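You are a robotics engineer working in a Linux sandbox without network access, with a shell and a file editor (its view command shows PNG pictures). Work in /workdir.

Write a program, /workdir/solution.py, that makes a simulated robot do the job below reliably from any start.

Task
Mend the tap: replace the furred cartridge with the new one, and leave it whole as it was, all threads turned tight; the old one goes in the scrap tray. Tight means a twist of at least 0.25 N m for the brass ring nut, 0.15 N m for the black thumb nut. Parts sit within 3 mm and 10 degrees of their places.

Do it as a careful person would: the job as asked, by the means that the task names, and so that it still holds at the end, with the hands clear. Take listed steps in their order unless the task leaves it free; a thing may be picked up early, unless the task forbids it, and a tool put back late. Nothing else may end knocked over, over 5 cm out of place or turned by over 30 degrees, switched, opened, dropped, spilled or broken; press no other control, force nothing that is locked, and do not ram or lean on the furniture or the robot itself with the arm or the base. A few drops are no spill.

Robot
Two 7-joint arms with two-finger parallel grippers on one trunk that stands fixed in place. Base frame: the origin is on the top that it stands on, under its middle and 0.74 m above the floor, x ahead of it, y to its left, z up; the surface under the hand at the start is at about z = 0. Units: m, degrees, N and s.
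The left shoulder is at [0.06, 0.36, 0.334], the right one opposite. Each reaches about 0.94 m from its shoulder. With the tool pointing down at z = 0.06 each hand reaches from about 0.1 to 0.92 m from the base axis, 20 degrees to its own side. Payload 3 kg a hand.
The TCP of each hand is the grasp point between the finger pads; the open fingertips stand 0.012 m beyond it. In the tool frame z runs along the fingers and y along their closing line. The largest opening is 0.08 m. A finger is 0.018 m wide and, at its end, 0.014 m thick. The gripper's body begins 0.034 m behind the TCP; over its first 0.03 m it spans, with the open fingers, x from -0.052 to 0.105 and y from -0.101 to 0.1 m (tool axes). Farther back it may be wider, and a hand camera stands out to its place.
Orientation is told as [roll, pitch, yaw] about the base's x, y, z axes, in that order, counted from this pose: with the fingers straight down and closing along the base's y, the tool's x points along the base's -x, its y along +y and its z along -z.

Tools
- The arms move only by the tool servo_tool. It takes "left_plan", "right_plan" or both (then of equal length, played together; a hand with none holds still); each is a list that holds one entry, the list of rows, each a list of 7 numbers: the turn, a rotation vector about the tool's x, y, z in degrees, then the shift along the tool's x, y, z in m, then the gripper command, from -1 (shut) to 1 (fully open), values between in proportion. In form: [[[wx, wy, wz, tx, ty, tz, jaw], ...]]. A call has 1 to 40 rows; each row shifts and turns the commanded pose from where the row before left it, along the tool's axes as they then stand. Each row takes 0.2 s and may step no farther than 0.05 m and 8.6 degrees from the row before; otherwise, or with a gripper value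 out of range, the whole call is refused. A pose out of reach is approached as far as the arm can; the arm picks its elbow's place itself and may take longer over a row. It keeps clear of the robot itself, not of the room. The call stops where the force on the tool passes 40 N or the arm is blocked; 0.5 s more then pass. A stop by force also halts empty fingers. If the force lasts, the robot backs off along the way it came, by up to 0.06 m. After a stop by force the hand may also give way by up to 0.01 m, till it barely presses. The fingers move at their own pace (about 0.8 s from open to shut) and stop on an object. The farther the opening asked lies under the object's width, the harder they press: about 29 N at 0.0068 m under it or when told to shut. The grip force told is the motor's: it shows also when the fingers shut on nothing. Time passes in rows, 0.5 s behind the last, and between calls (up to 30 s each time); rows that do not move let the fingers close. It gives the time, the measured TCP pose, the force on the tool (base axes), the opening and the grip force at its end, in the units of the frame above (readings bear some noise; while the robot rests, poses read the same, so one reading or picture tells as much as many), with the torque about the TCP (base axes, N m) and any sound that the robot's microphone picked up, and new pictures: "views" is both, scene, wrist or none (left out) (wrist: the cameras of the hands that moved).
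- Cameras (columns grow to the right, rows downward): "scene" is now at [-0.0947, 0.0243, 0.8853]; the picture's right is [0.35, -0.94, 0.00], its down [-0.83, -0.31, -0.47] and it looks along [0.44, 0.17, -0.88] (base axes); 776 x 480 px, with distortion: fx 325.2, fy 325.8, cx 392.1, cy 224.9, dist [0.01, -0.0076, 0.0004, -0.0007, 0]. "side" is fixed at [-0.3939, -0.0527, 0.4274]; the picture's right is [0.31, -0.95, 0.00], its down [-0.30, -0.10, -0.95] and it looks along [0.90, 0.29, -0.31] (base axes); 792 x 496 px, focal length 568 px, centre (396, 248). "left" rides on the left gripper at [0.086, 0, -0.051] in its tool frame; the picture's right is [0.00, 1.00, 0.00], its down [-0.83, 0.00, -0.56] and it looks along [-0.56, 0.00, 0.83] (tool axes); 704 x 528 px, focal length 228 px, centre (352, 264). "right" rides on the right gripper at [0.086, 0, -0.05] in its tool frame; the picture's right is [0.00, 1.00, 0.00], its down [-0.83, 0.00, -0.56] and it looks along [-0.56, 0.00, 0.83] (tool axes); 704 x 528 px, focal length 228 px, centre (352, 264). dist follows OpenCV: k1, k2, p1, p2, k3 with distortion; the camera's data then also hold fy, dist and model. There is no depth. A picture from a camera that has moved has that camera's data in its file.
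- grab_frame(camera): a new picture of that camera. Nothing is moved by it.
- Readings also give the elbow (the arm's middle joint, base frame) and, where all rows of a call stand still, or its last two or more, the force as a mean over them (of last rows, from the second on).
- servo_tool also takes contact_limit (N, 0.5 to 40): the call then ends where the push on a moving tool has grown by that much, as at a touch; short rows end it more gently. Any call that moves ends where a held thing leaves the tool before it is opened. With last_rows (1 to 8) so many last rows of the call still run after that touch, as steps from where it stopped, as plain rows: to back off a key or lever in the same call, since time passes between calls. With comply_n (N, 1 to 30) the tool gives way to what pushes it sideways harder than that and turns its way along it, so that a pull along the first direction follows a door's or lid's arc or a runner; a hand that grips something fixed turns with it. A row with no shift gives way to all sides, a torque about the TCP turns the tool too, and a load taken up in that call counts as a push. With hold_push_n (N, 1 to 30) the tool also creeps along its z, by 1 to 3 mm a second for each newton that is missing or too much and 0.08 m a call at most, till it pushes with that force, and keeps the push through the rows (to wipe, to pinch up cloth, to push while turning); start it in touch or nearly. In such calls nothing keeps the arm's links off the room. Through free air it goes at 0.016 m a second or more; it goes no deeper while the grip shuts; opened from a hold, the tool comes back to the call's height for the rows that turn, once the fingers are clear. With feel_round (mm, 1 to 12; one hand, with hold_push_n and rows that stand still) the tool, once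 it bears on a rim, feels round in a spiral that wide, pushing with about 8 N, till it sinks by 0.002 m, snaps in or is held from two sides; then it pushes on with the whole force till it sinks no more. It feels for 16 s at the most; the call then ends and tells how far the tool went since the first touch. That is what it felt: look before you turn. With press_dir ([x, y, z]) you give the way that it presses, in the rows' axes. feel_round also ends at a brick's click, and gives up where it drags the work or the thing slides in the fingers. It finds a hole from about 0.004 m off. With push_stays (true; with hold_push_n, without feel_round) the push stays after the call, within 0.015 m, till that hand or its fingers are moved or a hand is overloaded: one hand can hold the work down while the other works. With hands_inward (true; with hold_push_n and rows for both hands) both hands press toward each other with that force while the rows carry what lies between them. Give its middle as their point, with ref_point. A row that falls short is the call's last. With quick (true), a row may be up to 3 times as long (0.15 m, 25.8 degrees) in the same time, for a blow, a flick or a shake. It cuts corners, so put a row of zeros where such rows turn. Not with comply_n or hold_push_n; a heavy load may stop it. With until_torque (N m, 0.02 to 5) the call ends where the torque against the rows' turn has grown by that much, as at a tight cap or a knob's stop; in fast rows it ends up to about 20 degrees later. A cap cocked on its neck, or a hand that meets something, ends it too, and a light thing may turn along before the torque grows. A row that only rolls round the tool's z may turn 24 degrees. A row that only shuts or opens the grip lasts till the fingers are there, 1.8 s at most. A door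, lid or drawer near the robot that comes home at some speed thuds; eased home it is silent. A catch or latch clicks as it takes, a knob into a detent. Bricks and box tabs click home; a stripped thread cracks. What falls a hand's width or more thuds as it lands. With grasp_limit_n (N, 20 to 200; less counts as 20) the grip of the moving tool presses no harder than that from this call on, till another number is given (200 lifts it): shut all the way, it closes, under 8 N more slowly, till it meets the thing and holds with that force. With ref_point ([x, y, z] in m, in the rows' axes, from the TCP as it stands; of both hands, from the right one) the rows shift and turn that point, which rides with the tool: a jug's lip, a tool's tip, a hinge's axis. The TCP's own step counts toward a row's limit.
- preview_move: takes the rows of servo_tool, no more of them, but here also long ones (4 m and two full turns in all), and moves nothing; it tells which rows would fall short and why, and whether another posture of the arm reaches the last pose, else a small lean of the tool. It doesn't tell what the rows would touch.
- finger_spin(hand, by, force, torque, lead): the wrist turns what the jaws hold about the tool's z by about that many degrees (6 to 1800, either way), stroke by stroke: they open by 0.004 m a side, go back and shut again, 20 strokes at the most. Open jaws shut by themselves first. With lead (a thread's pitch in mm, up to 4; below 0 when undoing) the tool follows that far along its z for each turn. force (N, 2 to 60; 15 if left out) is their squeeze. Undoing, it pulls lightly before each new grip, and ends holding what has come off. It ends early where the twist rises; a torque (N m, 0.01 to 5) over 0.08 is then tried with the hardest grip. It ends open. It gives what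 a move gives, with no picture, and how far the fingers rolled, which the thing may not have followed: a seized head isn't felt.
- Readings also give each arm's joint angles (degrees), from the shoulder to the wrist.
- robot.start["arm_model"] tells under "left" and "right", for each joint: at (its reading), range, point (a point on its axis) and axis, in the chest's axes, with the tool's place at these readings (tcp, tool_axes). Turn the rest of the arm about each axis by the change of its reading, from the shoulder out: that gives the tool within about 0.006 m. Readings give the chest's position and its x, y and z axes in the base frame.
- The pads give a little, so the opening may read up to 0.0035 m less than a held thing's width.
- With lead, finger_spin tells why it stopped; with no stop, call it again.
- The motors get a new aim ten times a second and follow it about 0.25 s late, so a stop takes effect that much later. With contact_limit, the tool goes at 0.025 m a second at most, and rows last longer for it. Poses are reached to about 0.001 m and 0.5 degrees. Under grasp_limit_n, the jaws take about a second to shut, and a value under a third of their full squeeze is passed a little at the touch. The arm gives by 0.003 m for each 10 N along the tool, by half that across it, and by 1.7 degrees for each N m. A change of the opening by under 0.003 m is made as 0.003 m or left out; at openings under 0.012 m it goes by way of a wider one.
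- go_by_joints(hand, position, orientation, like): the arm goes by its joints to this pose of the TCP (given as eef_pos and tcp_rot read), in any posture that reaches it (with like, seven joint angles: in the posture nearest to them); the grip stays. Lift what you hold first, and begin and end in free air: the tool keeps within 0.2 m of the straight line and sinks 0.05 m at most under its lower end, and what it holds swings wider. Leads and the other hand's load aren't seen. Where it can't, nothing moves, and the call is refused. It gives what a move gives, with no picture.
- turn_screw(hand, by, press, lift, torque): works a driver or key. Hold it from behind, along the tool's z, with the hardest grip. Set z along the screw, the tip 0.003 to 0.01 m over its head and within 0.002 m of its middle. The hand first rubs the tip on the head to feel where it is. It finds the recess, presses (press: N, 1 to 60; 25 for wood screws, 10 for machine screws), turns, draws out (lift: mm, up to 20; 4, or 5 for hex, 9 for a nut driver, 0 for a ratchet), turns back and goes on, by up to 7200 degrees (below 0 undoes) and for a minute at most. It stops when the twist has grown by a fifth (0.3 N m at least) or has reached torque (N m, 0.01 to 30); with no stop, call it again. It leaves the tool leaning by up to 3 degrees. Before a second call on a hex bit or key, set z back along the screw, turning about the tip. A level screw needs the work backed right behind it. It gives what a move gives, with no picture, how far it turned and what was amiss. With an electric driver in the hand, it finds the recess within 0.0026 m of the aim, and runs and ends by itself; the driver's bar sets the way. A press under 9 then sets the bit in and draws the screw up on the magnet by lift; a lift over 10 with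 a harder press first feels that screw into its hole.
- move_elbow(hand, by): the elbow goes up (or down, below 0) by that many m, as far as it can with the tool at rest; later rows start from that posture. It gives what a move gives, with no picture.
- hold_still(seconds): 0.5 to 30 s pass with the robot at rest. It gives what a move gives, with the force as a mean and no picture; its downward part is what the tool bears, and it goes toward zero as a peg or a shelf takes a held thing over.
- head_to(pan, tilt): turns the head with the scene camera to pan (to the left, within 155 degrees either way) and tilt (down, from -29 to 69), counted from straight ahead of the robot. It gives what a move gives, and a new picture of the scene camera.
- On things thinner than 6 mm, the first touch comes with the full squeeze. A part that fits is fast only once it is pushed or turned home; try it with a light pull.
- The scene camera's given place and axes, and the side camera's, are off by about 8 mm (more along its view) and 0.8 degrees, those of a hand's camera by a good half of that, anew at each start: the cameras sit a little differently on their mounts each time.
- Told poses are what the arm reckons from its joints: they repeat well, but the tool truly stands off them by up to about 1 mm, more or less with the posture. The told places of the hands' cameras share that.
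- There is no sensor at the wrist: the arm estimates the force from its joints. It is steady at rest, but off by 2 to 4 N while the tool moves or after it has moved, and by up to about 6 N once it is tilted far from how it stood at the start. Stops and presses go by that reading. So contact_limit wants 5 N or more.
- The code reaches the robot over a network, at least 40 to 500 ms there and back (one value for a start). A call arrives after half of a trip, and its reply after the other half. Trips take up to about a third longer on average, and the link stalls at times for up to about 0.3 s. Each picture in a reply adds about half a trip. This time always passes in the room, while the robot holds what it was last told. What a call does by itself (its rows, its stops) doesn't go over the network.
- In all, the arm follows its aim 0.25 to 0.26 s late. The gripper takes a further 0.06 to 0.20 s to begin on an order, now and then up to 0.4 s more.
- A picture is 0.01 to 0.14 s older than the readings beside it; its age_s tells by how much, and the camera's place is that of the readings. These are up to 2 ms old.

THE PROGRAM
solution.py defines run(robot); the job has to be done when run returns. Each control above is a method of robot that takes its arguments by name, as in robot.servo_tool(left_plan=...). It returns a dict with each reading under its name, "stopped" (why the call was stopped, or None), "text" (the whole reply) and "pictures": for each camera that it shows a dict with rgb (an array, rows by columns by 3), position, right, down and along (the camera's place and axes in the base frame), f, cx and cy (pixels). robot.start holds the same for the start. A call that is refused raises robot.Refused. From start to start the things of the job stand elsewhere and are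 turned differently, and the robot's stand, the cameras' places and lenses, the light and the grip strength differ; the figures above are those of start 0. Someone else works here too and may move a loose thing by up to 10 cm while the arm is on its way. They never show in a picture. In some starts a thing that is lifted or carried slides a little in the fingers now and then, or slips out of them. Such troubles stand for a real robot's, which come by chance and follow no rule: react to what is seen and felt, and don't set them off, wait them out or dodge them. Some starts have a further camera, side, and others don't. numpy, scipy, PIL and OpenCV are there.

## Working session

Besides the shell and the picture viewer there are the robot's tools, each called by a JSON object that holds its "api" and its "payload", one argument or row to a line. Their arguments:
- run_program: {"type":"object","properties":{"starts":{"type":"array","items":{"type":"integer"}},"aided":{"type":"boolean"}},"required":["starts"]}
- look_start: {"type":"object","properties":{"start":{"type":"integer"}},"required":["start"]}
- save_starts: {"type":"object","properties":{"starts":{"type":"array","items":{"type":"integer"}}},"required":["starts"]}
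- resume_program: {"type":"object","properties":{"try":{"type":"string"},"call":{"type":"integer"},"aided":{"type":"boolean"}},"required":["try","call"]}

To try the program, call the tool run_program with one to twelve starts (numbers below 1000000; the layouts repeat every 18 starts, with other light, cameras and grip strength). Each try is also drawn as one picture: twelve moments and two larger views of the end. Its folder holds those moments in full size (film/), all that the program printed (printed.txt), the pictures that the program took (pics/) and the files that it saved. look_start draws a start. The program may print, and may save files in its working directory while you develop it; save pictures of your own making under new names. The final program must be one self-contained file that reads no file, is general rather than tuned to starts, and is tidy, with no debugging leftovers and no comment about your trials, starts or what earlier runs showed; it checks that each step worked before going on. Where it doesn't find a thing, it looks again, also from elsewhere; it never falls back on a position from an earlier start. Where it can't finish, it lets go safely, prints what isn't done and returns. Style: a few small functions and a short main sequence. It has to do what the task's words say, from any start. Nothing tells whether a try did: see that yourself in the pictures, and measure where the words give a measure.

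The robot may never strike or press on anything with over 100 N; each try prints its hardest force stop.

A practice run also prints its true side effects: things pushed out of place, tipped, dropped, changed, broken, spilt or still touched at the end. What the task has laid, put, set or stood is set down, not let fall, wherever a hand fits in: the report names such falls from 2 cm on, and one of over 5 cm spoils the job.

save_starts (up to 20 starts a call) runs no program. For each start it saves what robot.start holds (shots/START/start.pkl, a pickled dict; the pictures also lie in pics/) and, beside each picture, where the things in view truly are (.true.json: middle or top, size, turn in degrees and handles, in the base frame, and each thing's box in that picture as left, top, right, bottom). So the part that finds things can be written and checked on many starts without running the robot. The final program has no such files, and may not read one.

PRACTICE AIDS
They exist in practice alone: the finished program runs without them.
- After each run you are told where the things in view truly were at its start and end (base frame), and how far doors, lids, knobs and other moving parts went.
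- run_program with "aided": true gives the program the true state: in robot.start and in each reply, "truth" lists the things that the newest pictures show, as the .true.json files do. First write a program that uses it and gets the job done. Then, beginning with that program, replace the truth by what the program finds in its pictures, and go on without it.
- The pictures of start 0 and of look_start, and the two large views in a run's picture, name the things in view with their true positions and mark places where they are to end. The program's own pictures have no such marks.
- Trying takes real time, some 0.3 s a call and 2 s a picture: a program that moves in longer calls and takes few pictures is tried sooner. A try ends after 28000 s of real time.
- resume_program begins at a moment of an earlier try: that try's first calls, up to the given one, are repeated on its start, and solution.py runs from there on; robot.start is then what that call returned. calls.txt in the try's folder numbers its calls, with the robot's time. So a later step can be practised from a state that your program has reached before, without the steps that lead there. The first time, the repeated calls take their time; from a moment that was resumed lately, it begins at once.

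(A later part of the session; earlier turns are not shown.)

```bash
cd /workdir; cat src/f_job.py | head -420
```

```text
# ---------------------------------------------------------------- handling

LEANS = np.array([pose(pitch=pitch) @ DOWN for pitch in TILTS])
PALM = 0.1245   # the lowest the TCP can be on the tap's axis with the palm clear of the stem


def unrest(part, where):
    """How badly a part is set down in a pose: best so that it ends upright, else square on its side or its head."""
    steady = 0.85 * np.degrees(np.arctan2(part.high[1], part.high[2] / 2))
    return tilt(where) if tilt(where) < steady else 90 + abs((tilt(where) + 45) % 90 - 45) + tilt(where) / 20


def landings(part, grasp):
    """The tool poses that set a part down on the base frame's origin, the most upright first."""
    load, tips, body = [(LEANS[:, 2, :3] @ points.T).min(1) for points in (apply(grasp, part.corners), FINGERTIPS, BODY_CORNERS)]
    low = np.minimum(load, tips - 0.001)
    tools = LEANS.copy()
    tools[:, :3, 3] = np.c_[-(LEANS[:, :2, :3] @ part.middle(grasp)), -low]
    return sorted(tools[body - low > 0.006], key=lambda tool: unrest(part, tool @ grasp))


class Handler(Lookout):
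    """Takes parts up however they lie, and sets them down upright."""

    def square_grip(self, part, where):
        """The worker's best pose to take a part for mounting, if it stood there, or None."""
        scene, arm, gap = self.scene, self.worker, opening(part.width)
        around_tap = self.obstacles(arm, part, scene.tap, *scene.stack())
        points = around_tap if scene.on_tap(where) else self.obstacles(arm, part)
        grips = part.square_grips() if tilt(where) < 1 else []
        costs = [arm.cost(where @ grip, points, gap, 0.004) for grip in grips]
        if part.sides:
            costs = [cost + arm.cost(scene.seat(part) @ grip, around_tap, gap, 0.004) + 0.3 * bool(k)
                     for k, (cost, grip) in enumerate(zip(costs, grips))]
        return where @ grips[np.argmin(costs)] if min(costs, default=np.inf) < np.inf else None

    def spots(self, arm, part, upright):
        """Free places for an arm in the worker's easy reach. Best are those with room, near the tap, away from its spout."""
        scene, places = self.scene, self.scene.table
        reach, own_reach = [norm(places[:, :2] - hand.shoulder[:2], axis=1) for hand in (self.worker, arm)]
        free, roomy = [KDTree(scene.obstacles(*without)[:, :2]).query(places[:, :2])[0] for without in ([part], scene.parts)]
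        offsets = apply(inv(scene.tap.pose), places)
        merit = (6 * np.minimum(roomy, scene.from_edge(places)).clip(max=0.13) - norm(offsets, axis=1)
                 + 20 * free.clip(max=0.05 + part.high.max() if upright else 0.12)
                 - 0.3 * (offsets[:, 0] / norm(offsets, axis=1).clip(0.01)).clip(0))
        usable = (places[:, 0] > 0.18) & (np.minimum(reach, own_reach) > 0.36) & (reach < 0.72) & (own_reach < 0.78)
        for other in scene.parts:
            if other is not part and other.pose is not None and tilt(other.pose) > 1 and other is not scene.old:
                usable &= norm(places - other.pose[:3, 3], axis=1) > 0.18
        best = places[usable][np.argsort(-merit[usable])]
        return best[np.sort(np.unique((best / 0.05).round(), axis=0, return_index=True)[1])][:15]

    def placing(self, arm, part, grasp, places=None):
        """The tool pose that sets a part down best, on one of the places or else on a free spot, or None."""
        points, free = self.obstacles(arm, part), places is None
        for tool in landings(part, grasp)[::2]:
            upright = tilt(tool @ grasp) < 1
            for place in self.spots(arm, part, upright) if free else places:
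                goals = [pose(place, yaw) @ tool for yaw in YAWS]
                # What is left lying is taken up best from the side.
                outward = (place - self.worker.shoulder) * (1, 1, 0)
                costs = [arm.cost(goal, points, opening(part.width), 0.005) + 2 * abs(outward @ (goal @ grasp)[:3, 2])
                         for goal in goals]
                for k in np.argsort(costs)[:3]:
                    if costs[k] < 2.5 and not (free and upright and self.square_grip(part, goals[k] @ grasp) is None):
                        if not arm.load or arm.route(hover(goals[k]), points):
                            return goals[k]
        return None

    def needs_two_hands(self, part):
        """One hand can't right a part on its head, or the lever on its side."""
        return tilt(part.pose) > (60 if part is self.scene.lever else 150)

    def any_grip(self, part):
        """The arm, tool pose and width that take a part so that it can be set down best, or None."""
        points, options = {arm: self.obstacles(arm, part) for arm in self.arms}, []
        for goal, width in part.grips():
            room = self.worker.hand_clearance(goal, points[self.worker], opening(width))
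            grasp = inv(goal) @ part.pose
            if room > 0.001 and (tools := landings(part, grasp)):
                if self.needs_two_hands(part):
                    drawback = 6 * (not part.counter_grips(grasp, width))
                else:
                    drawback = unrest(part, tools[0] @ grasp) / 15 + 2 * (width != part.width)
                drawback += lean(goal) / 30 - 300 * min(room, 0.007)
                options += [(drawback + 2 * (arm is not self.worker), arm, goal, width) for arm in self.arms]
        costed = ((drawback + arm.cost(goal, points[arm], opening(width), 0.001), arm, goal, width)
                  for drawback, arm, goal, width in sorted(options, key=lambda option: option[0]))
        for _, arm, goal, width in sorted(islice((option for option in costed if option[0] < np.inf), 12), key=lambda option: option[0]):
            if self.placing(arm, part, inv(goal) @ part.pose) is not None:
                return arm, goal, width
        return None

    def take(self, part):
        """Pick a part up: squarely and with the worker if that can be done."""
        goal, before = self.square_grip(part, part.pose), part.pose
        grip = self.any_grip(part) if goal is None else (self.worker, goal, part.width)
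        if grip is None:
            self.make_room(part)
            raise Retry(f"there was no room to take the {part.name}")
        arm, goal, width = grip
        self.use(arm)
        arm.jaws(opening(width))
        self.go(hover(goal))
        if not self.check_on(part):
            raise Retry(f"the {part.name} is not where it was")
        grasp = inv(goal) @ before
        goal, on_tap = part.pose @ inv(grasp), self.scene.on_tap(part.pose)
        goal = raised(goal, max(0, PALM - goal[2, 3]) * on_tap)
        self.use(arm)
        self.go(hover(goal))
        arm.close_on(goal, width)
        if on_tap and part.pitch and part.pose[2, 3] < part.seat + part.bears + 0.004:
            self.spin(part, -1)
        arm.hold(part, grasp)
        if arm.move(hover(arm.pose), step=0.008):
            raise Retry(f"the {part.name} does not come up")

    def spin(self, part, way):
        """Turn a nut till it is tight (way 1) or off (way -1). Between turns the open hand is set back on the axis."""
        arm, foot, axis = self.arm, part.pose[2, 3], self.scene.tap.pose[:2, 3]
        for turn in range(8):
            if turn or norm(arm.pose[:2, 3] - axis) > 0.002:
                arm.jaws(part.width + 0.012)
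                height = max(foot + part.hold, PALM + part.pitch * (way > 0))
                arm.settle(pose((*axis, height), heading(arm.pose[:3, 1]) - 90) @ DOWN)
            stopped = arm.call("finger_spin", hand=arm.hand, by=360 * way, lead=1000 * part.pitch * way,
                               force=20, torque=part.torque if way > 0 else 1.0)
            arm.jaw = min(arm.gap / 0.04 - 1, 1.0)
            if ("torque asked" if way > 0 else "come off") in stopped:
                return
            if "hold nothing" in stopped:
                break
            foot = np.clip(foot - way * part.pitch, part.seat, part.seat + part.bears)
        raise Retry(f"the {part.name} does not turn as it should")

    def bring(self, places=None):
        """Carry the load to over one of the places, or else over a spot that is still bare; tell the pose to set it down."""
        arm, scene = self.arm, self.scene
        while (goal := self.placing(arm, arm.load, arm.grasp, places)) is not None:
            self.go(hover(goal))
            spot = arm.load.middle(goal @ arm.grasp) * (1, 1, 0)
            if places or self.is_bare(spot, arm.load.size / 2 + 0.02):
                return goal
            scene.table = scene.table[norm(scene.table - spot, axis=1) > 0.12]
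        raise GiveUp(f"there is no place for the {arm.load.name}")

    def put(self, places=None):
        part = self.arm.load
        self.arm.creep(self.bring(places) @ twist(0.003 * Z))
        self.arm.let_go()
        if tilt(part.pose) < 3 and part is not self.scene.new:
            self.check_on(part)
        else:
            self.find(part, part.middle(part.pose))

    def meeting(self):
        """Where to hold the load out, and how the other hand then takes it from its top; or None."""
        giver, taker, points = self.arm, self.other(self.arm), self.scene.obstacles()
        part, gap = giver.load, opening(giver.load.width)
        grips = part.counter_grips(giver.grasp, giver.gap)
        for z, x, y, spin in product(np.arange(0.15, 0.45, 0.05), (0.4, 0.3, 0.5), (0, 0.15, -0.15), range(0, 360, 45)):
            where = pose((x, y, z), roll=90 * np.sign(giver.shoulder[1])) @ pose(yaw=spin)
            offer = where @ inv(giver.grasp)
            if grips and giver.cost(offer, points, giver.gap, 0.04) < 1.5:
                hand = giver.points(giver.solve(offer))
                for goal in (where @ grip for grip in grips):
                    if (max(taker.cost(goal, points, gap, 0.04), taker.cost(goal, hand, gap, 0.002)) < 1.5
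                            and taker.route(hover(goal), np.r_[points, hand]) and giver.route(offer, self.in_the_way())):
                        return offer, inv(goal) @ where
        return None

    def hand_over(self, offer, grasp):
        giver, taker, part = self.arm, self.other(self.arm), self.arm.load
        self.go(offer)
        self.arm, goal = taker, giver.pose @ giver.grasp @ inv(grasp)
        self.go(hover(goal))
        taker.close_on(goal, part.width)
        taker.hold(part, grasp)
        giver.load = None
        giver.withdraw()
        self.use(taker)

    def ways_out(self, part):
        """The shifts that slide a part clear: first those that bring it within reach, then those to more room."""
        scene, body, grips = self.scene, apply(part.pose, part.points), list(part.grips())[::3]
        points = {arm: self.obstacles(arm, part) for arm in self.arms}
        others = KDTree(scene.obstacles(part))

        def drawback(way):
            within_reach = any(arm.cost(twist(way) @ goal, points[arm], opening(width), 0.005) < np.inf
                               for goal, width in grips for arm in self.arms)
            return not within_reach, -others.query(body.mean(0) + way + 0.06 * Z)[0]

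        ways = [length * pose(yaw=yaw)[:3, 0] for yaw in YAWS for length in (0.025, 0.05, 0.08, 0.12)]
        return sorted((way for way in ways if scene.from_edge(body + way).min() > 0.03 and others.query(
            np.concatenate([body + way * share + 0.005 * Z for share in (0.2, 0.4, 0.6, 0.8, 1)]))[0].min() > 0.004), key=drawback)

    def touches(self, part):
        """The poses in which shut fingers bear on a part's top, the most upright first."""
        body = apply(part.pose, part.points)
        top = body[body[:, 2] > body[:, 2].max() - 0.002]
        for lean_to, yaw, aside in product(LEANS, YAWS, (0, 0.7, -0.7)):
            tool = pose(yaw=yaw) @ lean_to
            tips, ahead = apply(tool, FINGERTIPS), pose(yaw=yaw)[:3, 0]
            point = top.mean(0) + aside * ahead * np.ptp(top @ ahead) / 2
            yield twist(point - tips[tips[:, 2].argmin()]) @ tool

    def drag(self, part):
        """Press on a part with shut fingers and draw it away; tell whether there was room for that."""
        points, ways = {arm: self.obstacles(arm, part) for arm in self.arms}, self.ways_out(part)
        starts = ((arm, tool) for tool in self.touches(part) for arm in (self.worker, self.other(self.worker))
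                  if arm.cost(tool, points[arm], 0, 0.002) < 2)
        for way, (arm, start) in product(ways, islice(starts, 30)):
            if all(arm.cost(twist(way * share) @ start, points[arm], 0, 0.002) < np.inf for share in (0.5, 1)):
                self.use(arm)
                arm.jaws(0)
                self.go(hover(start))
                arm.mishaps.append(arm.aim)
                arm.creep(start)
                path = [twist(way * share) @ arm.pose for share in np.linspace(-0.4, 1, 35).clip(0)]
                arm.follow(path, hold_push_n=6, press_dir=(-start[2, :3]).tolist())
                arm.move(hover(raised(arm.pose, 0.005)))
                arm.jaws(0.08)
                self.find(part, part.middle(part.pose) + way)
                return True
        return False

    def make_room(self, part):
        """Take away a part that stands near a part, or else draw that one out of its tight place."""
        scene = self.scene
        loose = [other for other in scene.parts if other is not part and not scene.on_tap(other.pose) and not scene.in_tray(other)]
        for other in sorted(loose, key=lambda other: apart(other.pose, part.pose)):
            if apart(other.pose, part.pose) < 0.14 and self.any_grip(other):
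                self.take(other)
                return self.put()
        if apply(part.pose, part.corners)[:, 2].max() > 0.075 or not self.drag(part):
            part.pose = None

    def relay(self, part):
        """Bring a part a step nearer to standing upright on a free spot."""
        two_hands = self.needs_two_hands(part)
        for arm in self.arms if two_hands else []:
            if not arm.calibrated:
                self.use(arm)
            arm.jaws(opening(part.width))
        self.take(part)
        if two_hands and (meeting := self.meeting()):
            self.hand_over(*meeting)
        self.put()

    def after_slip(self, arm):
        """Keep hold of a slipped part only if it is still in the fingers and would fall far."""
        part, arm.load = arm.load, None
        arm.follow([arm.pose] * 10)
        where = arm.pose @ arm.grasp
        if arm.gap > 0.004 and bottom(where, part.corners) > (0.16 if self.scene.on_tap(where) else 0.03):
            arm.hold(part, arm.grasp)

    def recover(self):
        """After a mishap: free the hands, set down what is still held, and find what is lost."""
        if self.scene.table is None:
            return
        near = (max(self.arms, key=lambda arm: (bool(arm.load), arm is self.arm))).pose[:3, 3]
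        for arm in self.arms:
            if arm.slipped:
                self.after_slip(arm)
            if not arm.load and not arm.parked:
                arm.withdraw()
        for arm in self.arms:
            if part := arm.load:
                arm.move(hover(arm.pose), step=0.008)
                self.use(arm)
                self.put()
                self.inspect(part, part.pose[:3, 3])
        self.find_missing(near)


# --------------------------------------------------------------------- job

class Fitter(Handler):
    """The steps of the job. Each goes by how things stand, so it can be begun again after a mishap."""

    def make_ready(self, part, may_stay_on_tap):
        """See that a part stands where the worker can take it squarely."""
        for _ in range(6):
            if self.square_grip(part, part.pose) is not None and (may_stay_on_tap or not self.scene.on_tap(part.pose)):
                return
            self.relay(part)
        raise GiveUp(f"the {part.name} can't be stood upright")

    def take_off(self, part):
        self.make_ready(part, may_stay_on_tap=False)

    def scrap(self, part):
        tray = self.scene.tray
        if self.scene.in_tray(part) and not self.any_grip(part):
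            return
        self.make_ready(part, may_stay_on_tap=True)
        self.take(part)
        self.bring([apply(tray.pose, 0.004 * Z)])
        self.check_on(tray)
        self.put([apply(tray.pose, 0.004 * Z)])
        if not self.scene.in_tray(part):
            raise Retry(f"the {part.name} is not in the tray")

    def insert(self, goal):
        """Lower the load on to the tap; where it is held up, feel for the way in."""
        arm, bearing, at = self.arm, goal[2, 3] + self.arm.load.bears, goal
        arm.settle(hover(goal), 0.0015)
        for _ in range(4):
            arm.creep(twist((*(at - goal)[:2, 3], bearing - 0.003 - goal[2, 3])) @ goal)
            if arm.pose[2, 3] < bearing + 0.002:
                return
            arm.follow([arm.pose] * 4, hold_push_n=8, feel_round=3)
            at = arm.pose
        if arm.pose[2, 3] > bearing + 0.005:
            raise Retry(f"the {arm.load.name} does not go on")

    def fit_on(self, part):
        scene, arm, seat = self.scene, self.worker, self.scene.seat(part)
        self.make_ready(part, may_stay_on_tap=True)
        self.take(part)
        points = self.obstacles(arm, scene.tap, *scene.stack())
        seats = [seat @ pose(yaw=yaw) for yaw in ([0] if part.sides else YAWS)]
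        seated = min(seats, key=lambda seated: arm.cost(seated @ inv(arm.grasp), points, arm.gap, 0.004))
        self.go(hover(seated @ inv(arm.grasp)))
        self.check_grasp()
        self.insert(seated @ inv(arm.grasp))
        if part.pitch:
            part.pose, arm.load = raised(seat, part.bears), None
            self.spin(part, 1)
        else:
            arm.creep(raised(arm.pose, -0.006), part.push)
        part.pose, arm.load = seat, None
        arm.withdraw()
        self.check_on(part)
        if apart(part.pose, seat) > 0.004 or part.pose[2, 3] > part.seat + 0.002 or turned(part.pose, seat) > 8:
            raise Retry(f"the {part.name} is not on its seat")

    def attempt(self, step, *arguments):
        for attempt in range(12):
            try:
                if attempt:
                    self.recover()
                return step(*arguments)
            except (Retry, self.robot.Refused) as trouble:
                print(f"Trying again: {trouble}.")
                if self.arm:
                    self.arm.mishaps.append(self.arm.aim)
        raise GiveUp("too much went wrong")

    def stand_clear(self):
        """Lower what is still held till it touches, let go, and lift the hands away."""
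        for arm in self.arms:
            with suppress(Retry, self.robot.Refused):
                if arm.load:
                    arm.creep(raised(arm.pose, -bottom(arm.pose @ arm.grasp, arm.load.corners)))
            with suppress(Retry, self.robot.Refused):
                arm.load = None
                if not arm.parked:
                    arm.withdraw()
                    arm.move(raised(arm.pose, max(0, HIGH - arm.pose[2, 3])))


def run(robot):
    fitter = Fitter(robot)
    scene = fitter.scene
    outer = [scene.knob, scene.lever, scene.cover, scene.ring]
    steps = ([(fitter.take_off, part) for part in outer] + [(fitter.scrap, scene.old)]
             + [(fitter.fit_on, part) for part in [scene.new] + outer[::-1]])
    try:
        fitter.attempt(fitter.survey)
        while steps:
            fitter.attempt(*steps[0])
            steps.pop(0)
        print("The tap is mended.")
    except GiveUp as reason:
        left = ", ".join(f"{step.__name__.replace('_', ' ')} the {part.name}" for step, part in steps)
        print(f"Stopped: {reason}. Not done: {left}.")
    fitter.stand_clear()
```

```bash
cd /workdir; cat src/a_geometry.py src/b_things.py
```

```text
"""Mend the tap: strip it, swap the cartridge and build it up again."""
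from contextlib import suppress
from itertools import accumulate, chain, islice, product

import cv2
import numpy as np
from numpy.linalg import inv, norm
from scipy.spatial import ConvexHull, KDTree
from scipy.spatial.distance import cdist
from scipy.spatial.transform import Rotation

DOWN = np.diag([-1.0, 1.0, -1.0, 1.0])
TILTS = sorted(range(-55, 56, 5), key=abs)
YAWS = np.arange(0, 360, 18)


class Retry(Exception):
    """A step went wrong in a way that another go may mend."""


class GiveUp(Exception):
    """The job can't be finished."""


# ---------------------------------------------------------------- geometry

def twist(shift, turn=(0, 0, 0)):
    result = np.eye(4)
    result[:3, :3] = cv2.Rodrigues(np.asarray(turn, float))[0]
    result[:3, 3] = shift
    return result


def pose(at=(0, 0, 0), yaw=0.0, pitch=0.0, roll=0.0):
    result = twist(at)
    result[:3, :3] = Rotation.from_euler("xyz", [roll, pitch, yaw], degrees=True).as_matrix()
    return result


def turn_of(transform):
    return cv2.Rodrigues(transform[:3, :3])[0].ravel()


def apply(transform, points):
    return points @ transform[:3, :3].T + transform[:3, 3]


def raised(transform, by):
    return twist((0, 0, by)) @ transform


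def heading(vector):
    return np.degrees(np.arctan2(vector[1], vector[0]))


def tilt(transform):
    return np.degrees(np.arccos(transform[2, 2].clip(-1, 1)))


def apart(a, b):
    return norm(a[:3, 3] - b[:3, 3])


def turned(a, b):
    return np.degrees(norm(turn_of(inv(a) @ b)))


def between(start, goal, share):
    step = inv(start) @ goal
    return start @ twist(step[:3, 3] * share, turn_of(step) * share)


def bottom(transform, points):
    return apply(transform, points)[:, 2].min()


def grid(middle, radius, step):
    """Points on the table within a circle."""
    ticks = np.arange(-int(radius / step), int(radius / step) + 1) * step
    points = np.stack(np.meshgrid(ticks, ticks, [0.0]), -1).reshape(-1, 3)
    return points[norm(points, axis=1) <= radius] + [middle[0], middle[1], 0]


def box_distance(points, low, high):
    """How near the points come to a box."""
    outside = points - points.clip(low, high)
    return np.sqrt(np.einsum("pk,pk->p", outside, outside).min(initial=1.0))


class Solid:
    """A convex piece of a thing, with sample points on its edges and faces. It may be open at its top (1) or foot (-1)."""

    def __init__(self, corners_mm, colour="", mouth=0):
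        self.corners, self.colour, self.mouth = np.array(corners_mm, float) / 1000, colour, mouth
        hull = ConvexHull(self.corners)
        normals = hull.equations[:, :3]
        spacing = max(0.002, np.ptp(self.corners, axis=0).max() / 50)
        edges, skin = [], []
        for face, (triangle, neighbours) in enumerate(zip(hull.simplices, hull.neighbors)):
            for opposite, other in enumerate(neighbours):
                if other > face and normals[face] @ normals[other] < 0.9999:
                    a, b = self.corners[np.delete(triangle, opposite)]
                    count = max(1, round(norm(b - a) / spacing))
                    along = (b - a) / count * np.sign(np.cross(normals[face], normals[other]) @ (b - a))
                    edges += [[a + (b - a) * (k + 0.5) / count, along, normals[face], normals[other]]
                              for k in range(count)]
            a, b, c = self.corners[triangle]
            count = int(max(norm(b - a), norm(c - a)) / spacing / 2) + 1
            skin += [a + ((b - a) * i + (c - a) * j) / count for i in range(count + 1) for j in range(count + 1 - i)]
        self.planes = np.unique(hull.equations.round(7), axis=0)
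        self.edges, self.skin = np.array(edges), np.array(skin)

    def hides(self, eye, points):
        room = -(self.planes[:, :3] @ eye + self.planes[:, 3]) - 0.0003
        rate = (points - eye) @ self.planes[:, :3].T + 1e-12
        entries, leaves = np.where(rate < 0, room / rate, 0), np.where(rate > 0, room / rate, 1).min(1)
        seen_inside = (self.planes[entries.argmax(1), 2] * self.mouth > 0.99) & (leaves > 0.99)
        return (entries.max(1) < leaves.clip(max=1)) & ~seen_inside


def lathe(profile, colour="", mouth=0):
    angles = np.radians(np.arange(0, 360, 10))
    return Solid([(r * np.cos(a), r * np.sin(a), z) for r, z in profile for a in angles], colour, mouth)


def hole(radius, z):
    """The rim of a hole, as a disc too thin to hide anything."""
    return lathe([(radius, z - 0.1), (radius, z + 0.1)])


def block(xs, ys, zs, colour=""):
    return Solid([(x, y, z) for x in xs for y in ys for z in zs], colour)


# ------------------------------------------------------------------ things

# In the tool's frame: boxes for the gripper's body and the camera's bar, and for a finger counted from its pad.
BODY = np.array([[(-0.03, -0.103, -0.11), (0.03, 0.103, -0.034)], [(-0.053, -0.03, -0.1), (0.106, 0.03, -0.042)]])
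FINGER = np.array([[(-0.01, 0, -0.005), (0.01, 0.015, 0.012)], [(-0.011, 0, -0.034), (0.011, 0.027, -0.005)]])
BODY_CORNERS = np.array([(x, y, z) for box in BODY for x in box[:, 0] for y in box[:, 1] for z in box[:, 2]])
FINGERTIPS = np.array([(-0.009, 0, 0.012), (0.009, 0, 0.012)])
X, Y, Z = np.eye(3)


def opening(width):
    return min(width + 0.022, 0.08)


def finger_distance(points, gap):
    folded = np.c_[points[:, 0], abs(points[:, 1]) - gap / 2, points[:, 2]]
    return min(box_distance(folded, *box) for box in FINGER)


def hand_distance(points, gap):
    return min(finger_distance(points, gap), *(box_distance(points, *box) for box in BODY))


def hand_points(gap):
    boxes = [*BODY] + [(box + Y * gap / 2) * (1, side, 1) for box in FINGER for side in (1, -1)]
    return np.concatenate([np.stack(np.meshgrid(*np.linspace(*box, 8).T), -1).reshape(-1, 3) for box in boxes])


class Thing:
    """A rigid thing. Its origin is the middle of its foot; its first solid has its main colour.

    rests: the (pitch, spin) angles that it may lie at; yaws: the headings that look different
    sure: the share of its outline that has to be found in the pictures
    """

    def __init__(self, name, solids, rests=((0, 0),), yaws=range(0, 360, 15), sure=0.42):
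        self.name, self.solids, self.sure, self.pieces, self.pose = name, solids, sure, [self], None
        self.edges = np.concatenate([solid.edges for solid in solids])
        self.colours = np.concatenate([[solid.colour] * len(solid.edges) for solid in solids])
        self.corners = np.concatenate([solid.corners for solid in solids])
        self.low, self.high = self.corners.min(0), self.corners.max(0)
        self.size = norm(self.high - self.low)
        skin = np.concatenate([solid.skin for solid in solids])
        self.points = skin[np.unique(np.round(skin / max(0.005, self.size / 40)), axis=0, return_index=True)[1]]
        self.rests = [self.resting(pose(yaw=yaw, pitch=pitch) @ pose(yaw=spin))
                      for pitch, spin in rests for yaw in (range(0, 360, 15) if pitch % 180 else yaws)]

    def resting(self, where):
        """The pose raised or lowered so that the thing just touches the table."""
        return raised(where, -bottom(where, self.corners))

    def middle(self, where):
        return apply(where, (self.low + self.high) / 2)


class Part(Thing):
    """A part of the tap.

    handles: what the jaws may take, as (middle, closing line or None if round, width); the first is for mounting
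    hold: height of the TCP over its foot for mounting; sides: tool headings for that, if it isn't round
    seat: height of its foot on the tap; bears: how far over that its thread or snap begins
    """

    def __init__(self, name, solids, rests, handles, hold, seat, bears=0.0, sides=(), pitch=0.0, torque=0.0, push=18,
                 sure=0.42):
        super().__init__(name, solids, rests, range(0, 360, 15) if sides else [0], sure)
        self.handles, self.hold, self.sides, self.width = handles, hold, sides, handles[0][2]
        self.seat, self.bears, self.pitch, self.torque, self.push = seat, bears, pitch, torque, push

    def square_grips(self):
        """The poses, in its own frame, of a tool that holds it for mounting."""
        return [pose((0, 0, self.hold), side) @ DOWN for side in self.sides or YAWS]

    def counter_grips(self, grasp, width):
        """The square grips that a second hand has room for."""
        hand, across = apply(inv(grasp), hand_points(width)), heading(inv(grasp)[:3, 1])
        grips = [pose((0, 0, self.hold), side) @ DOWN for side in self.sides or (across, across + 180)]
        return [grip for grip in grips if hand_distance(apply(inv(grip), hand), opening(self.width)) > 0.003]

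    def grips(self):
        """All tool poses that take it as it lies, each with the width between the pads."""
        for middle, line, width in self.handles:
            if line is None:
                level = abs(self.pose[2, 2]) > 0.96
                yaws = heading(self.pose[:3, 0]) + np.arange(0, 360, 10) if level else heading(self.pose[:3, 2]) + np.array([0, 180])
            else:
                line = self.pose[:3, :3] @ line
                yaws = heading(line) + np.array([90, 270]) if abs(line[2]) < 0.5 else []
            for tool in (pose(apply(self.pose, np.array(middle)), yaw, pitch) @ DOWN for yaw in yaws for pitch in TILTS):
                tool = raised(tool, max(0, bottom(self.pose, self.corners) + 0.002 - bottom(tool, FINGERTIPS)))
                local = apply(inv(tool) @ self.pose, self.points)
                if local[:, 2].min() > -0.032 and finger_distance(local, width + 0.008) > 0:
                    yield tool, width


def cartridge(name, body, stem):
    solids = [lathe([(17.5, 0), (17.5, 34.6)], body), lathe([(12, 34.6), (12, 46.5)], body),
              block((-2.5, 2.5), (-20.3, -16), (12, 28), "beige"),
              block((-4.5, 4.5), (-4.5, 4.5), (46.5, 66.8), stem), lathe([(2.9, 66.8), (2.9, 77), (1.8, 78.4)], stem)]
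    handles = [((0, 0, 0.064), X, 0.009), ((0, 0, 0.064), Y, 0.009), ((0, 0, 0.02), None, 0.035)]
    return Part(name, solids, [(0, 0), (90, 0)], handles, hold=0.063, seat=0.078, sides=(90, 0, 180, 270), sure=0.35)


def tap_parts():
    """The parts in the order that they come off, and the new cartridge."""
    disc = [(0, 0), (180, 0), (90, 0)]
    knob = Part("black thumb nut", [lathe([(12.3, 0), (12.3, 14), (8, 16), (2, 17)], "black"), hole(3.1, 0)], disc,
                [((0, 0, 0.008), None, 0.024)], hold=0.0145, seat=0.150, bears=0.0033, pitch=0.001, torque=0.3)
    lever = Part("mixer lever", [lathe([(19, 0), (19, 17.8), (16, 21)], "chrome"),
                                 block((0, 79.2), (-7.3, 7.3), (9, 15.7), "chrome"),
                                 hole(3.4, 21), block((-4.8, 4.8), (-4.8, 4.8), (-0.1, 0.1))],
                 [(0, 0), (180, 0), (90, 82), (90, -82)],
                 [((0, 0, 0.0105), None, 0.038), ((0, 0, 0.0105), Z, 0.021), ((0.05, 0, 0.012), Y, 0.0146),
                  ((0.064, 0, 0.012), Z, 0.007)], hold=0.014, seat=0.129, sides=(180, 0), push=8)
    cover = Part("chrome cover", [lathe([(27.7, 0), (27.7, 23.8), (24, 27.8)], "chrome", -1), hole(12.8, 27.8),
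                                  hole(25.5, 0)], disc, [((0, 0, 0.013), None, 0.055)], hold=0.0265, seat=0.098, bears=0.0015)
    ring = Part("brass ring nut", [lathe([(24.2, 0), (24.2, 16.2)], "brass", -1), hole(12.8, 16.6), hole(20.5, 0)], disc,
                [((0, 0, 0.008), None, 0.048)], hold=0.019, seat=0.102, bears=0.005, pitch=0.0015, torque=0.45)
    return [knob, lever, cover, ring, cartridge("furred cartridge", "beige", ""), cartridge("new cartridge", "blue", "brass")]


def gripper(gap):
    """What of the gripper its camera sees, in the tool's frame."""
    outlines = [(0.7, 10.4), (15, 10.4), (0.7, -4.6), (15, -4.6)], [(9, -4.6), (20, -4.6), (12, -40), (28, -40)]
    return [Solid([(x, side * (500 * gap + y), z) for x in (-10, 10) for y, z in outline])
            for outline in outlines for side in (1, -1)] + [block((-26, 26), (-101, 101), (-100, -36))]


def robot_bodies(shoulders):
    mast = Thing("mast", [block((-100, 90), (-55, 55), (0, 130)),
                          Solid([(x - 0.17 * z, y, z) for x in (-15, 60) for y in (-40, 40) for z in (100, 700)])])
    mast.pose = pose()
    bases = [Thing("base", [lathe([(90, 0), (65, 300)])]) for _ in shoulders]
    for base, shoulder in zip(bases, shoulders):
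        base.pose = pose((*shoulder[:2], 0))
    return [mast] + bases


class Scene:
    """What stands where. A thing has no pose while it is held or lost."""

    def __init__(self, shoulders):
        screws = [Solid(hole(4, 18.8).corners * 1000 + (x, y, 0)) for x in (-48, 48) for y in (-38, 38)]
        self.tap = Thing("tap", [block((-60, 60), (-50, 50), (0, 18), "wood"), lathe([(27.7, 18), (27.7, 98)]),
                                 block((0, 140), (-12.7, 12.7), (50, 62.5), "chrome"),
                                 lathe([(19.5, 98), (19.5, 109)])] + screws)
        rim = [(x * (50 + 10 * np.cos(a)), y * (40 + 10 * np.sin(a)), z) for a in np.radians([0, 22, 45, 68, 90])
               for x in (1, -1) for y in (1, -1) for z in (0, 29)]
        self.tray = Thing("scrap tray", [Solid(rim, "yellow", 1)], yaws=range(0, 180, 15))
        self.tray.points = self.tray.points[(abs(self.tray.points[:, :2]) > (0.054, 0.044)).any(1)]
        self.leaflet = Thing("leaflet", [Solid([(x, y, z) for x in (-210, 210) for y, z in ((-96, 0), (38, 265), (96, 0))],
                                               "white")], yaws=range(0, 360, 10), sure=0.25)
        self.parts = self.knob, self.lever, self.cover, self.ring, self.old, self.new = tap_parts()
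        slope = Solid([(x - 0.5 * z, y, 450 + z) for x in (0, 0.1) for y in (-900, 900) for z in (0, 650)])
        self.wall = Thing("wall", [block((0, 0.1), (-900, 900), (0, 450)), slope], yaws=[0])
        self.things = [self.tap, self.tray, self.leaflet, self.wall] + self.parts + robot_bodies(shoulders)
        self.table, self.sides = None, np.array([(0, 0, -1.0)])

    def map_table(self, points, bare):
        """Note the places with bare table around them, the table's sides, and the sloping wall behind the leaflet."""
        room = KDTree(points[~bare]).query(points)[0]
        self.table = points[room > 0.06]
        self.sides = ConvexHull(cv2.boxPoints(cv2.minAreaRect(np.float32(points[room > 0.025, :2])))).equations
        back = self.sides[np.argmax(self.sides @ (*self.leaflet.pose[:2, 3], 1))]
        self.wall.pose = pose(yaw=heading(back)) @ twist(-back[2] * X)

    def from_edge(self, places):
        return -(places[:, :2] @ self.sides[:, :2].T + self.sides[:, 2]).max(1)

    def seat(self, part):
        return raised(self.tap.pose, part.seat)

    def place_tap(self, where, parts):
        self.tap.pose = where
        for part in parts:
            part.pose = self.seat(part)

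    def on_tap(self, where):
        return norm(where[:2, 3] - self.tap.pose[:2, 3]) < 0.015 and where[2, 3] > 0.06 and tilt(where) < 45

    def has_room(self, thing, where):
        """A part can't be inside the tap's body."""
        points = apply(inv(self.tap.pose) @ where, thing.points) if thing in self.parts and not self.on_tap(where) else Z[None]
        return not ((norm(points[:, :2], axis=1) < 0.024) & (points[:, 2] < 0.095)).any()

    def in_tray(self, part):
        return (abs(apply(inv(self.tray.pose) @ part.pose, part.corners)[:, :2]) < self.tray.high[:2]).all()

    def stack(self):
        return [part for part in self.parts if part.pose is not None and self.on_tap(part.pose)]

    def whole_tap(self, parts):
        """The tap with these parts on their seats, as one thing."""
        whole = Thing("tap", self.tap.solids + [Solid((solid.corners + (0, 0, part.seat)) * 1000, solid.colour)
                                                for part in parts for solid in part.solids])
        whole.pieces = [self.tap] + parts
        return whole

    def obstacles(self, *without):
        return np.concatenate([apply(thing.pose, thing.points) for thing in self.things
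                               if thing.pose is not None and thing not in without])

    def floor(self, places):
        """The height of what a part would lie on: the table, the tap's plate or the tray."""
        return sum(height * (abs(apply(inv(thing.pose), places)[..., :2]) < (0.06, 0.05)).all(-1)
                   for thing, height in ((self.tap, 0.018), (self.tray, 0.004)) if thing.pose is not None)

    def settled(self, part, where):
        """A measured pose, set level if it is nearly so, and set down on what it is near."""
        if abs(where[2, 2]) > 0.99:
            where = pose(where[:3, 3], heading(where[:3, 0]), roll=180 * (where[2, 2] < 0))
        foot, floor = bottom(where, part.corners), self.floor(part.middle(where))
        return where if foot > floor + 0.01 else raised(part.resting(where), floor * (foot > floor - 0.009))

    def tidied(self, thing, where):
        """A measured pose as it is worked with: round parts all face one way, and parts on the tap count as level."""
        if thing not in self.parts:
            return where
        where = self.settled(thing, where)
        if self.on_tap(where):
            x, y, z = apply(where, thing.hold * Z)
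            centred = norm(self.tap.pose[:2, 3] - (x, y)) < 0.003
            where = pose((*(self.tap.pose[:2, 3] if centred else (x, y)), z - thing.hold), heading(where[:3, 0]))
        if not thing.sides and abs(where[2, 2]) > 0.99:
            return pose(where[:3, 3], heading(self.tap.pose[:3, 0]), roll=tilt(where))
        return where
```

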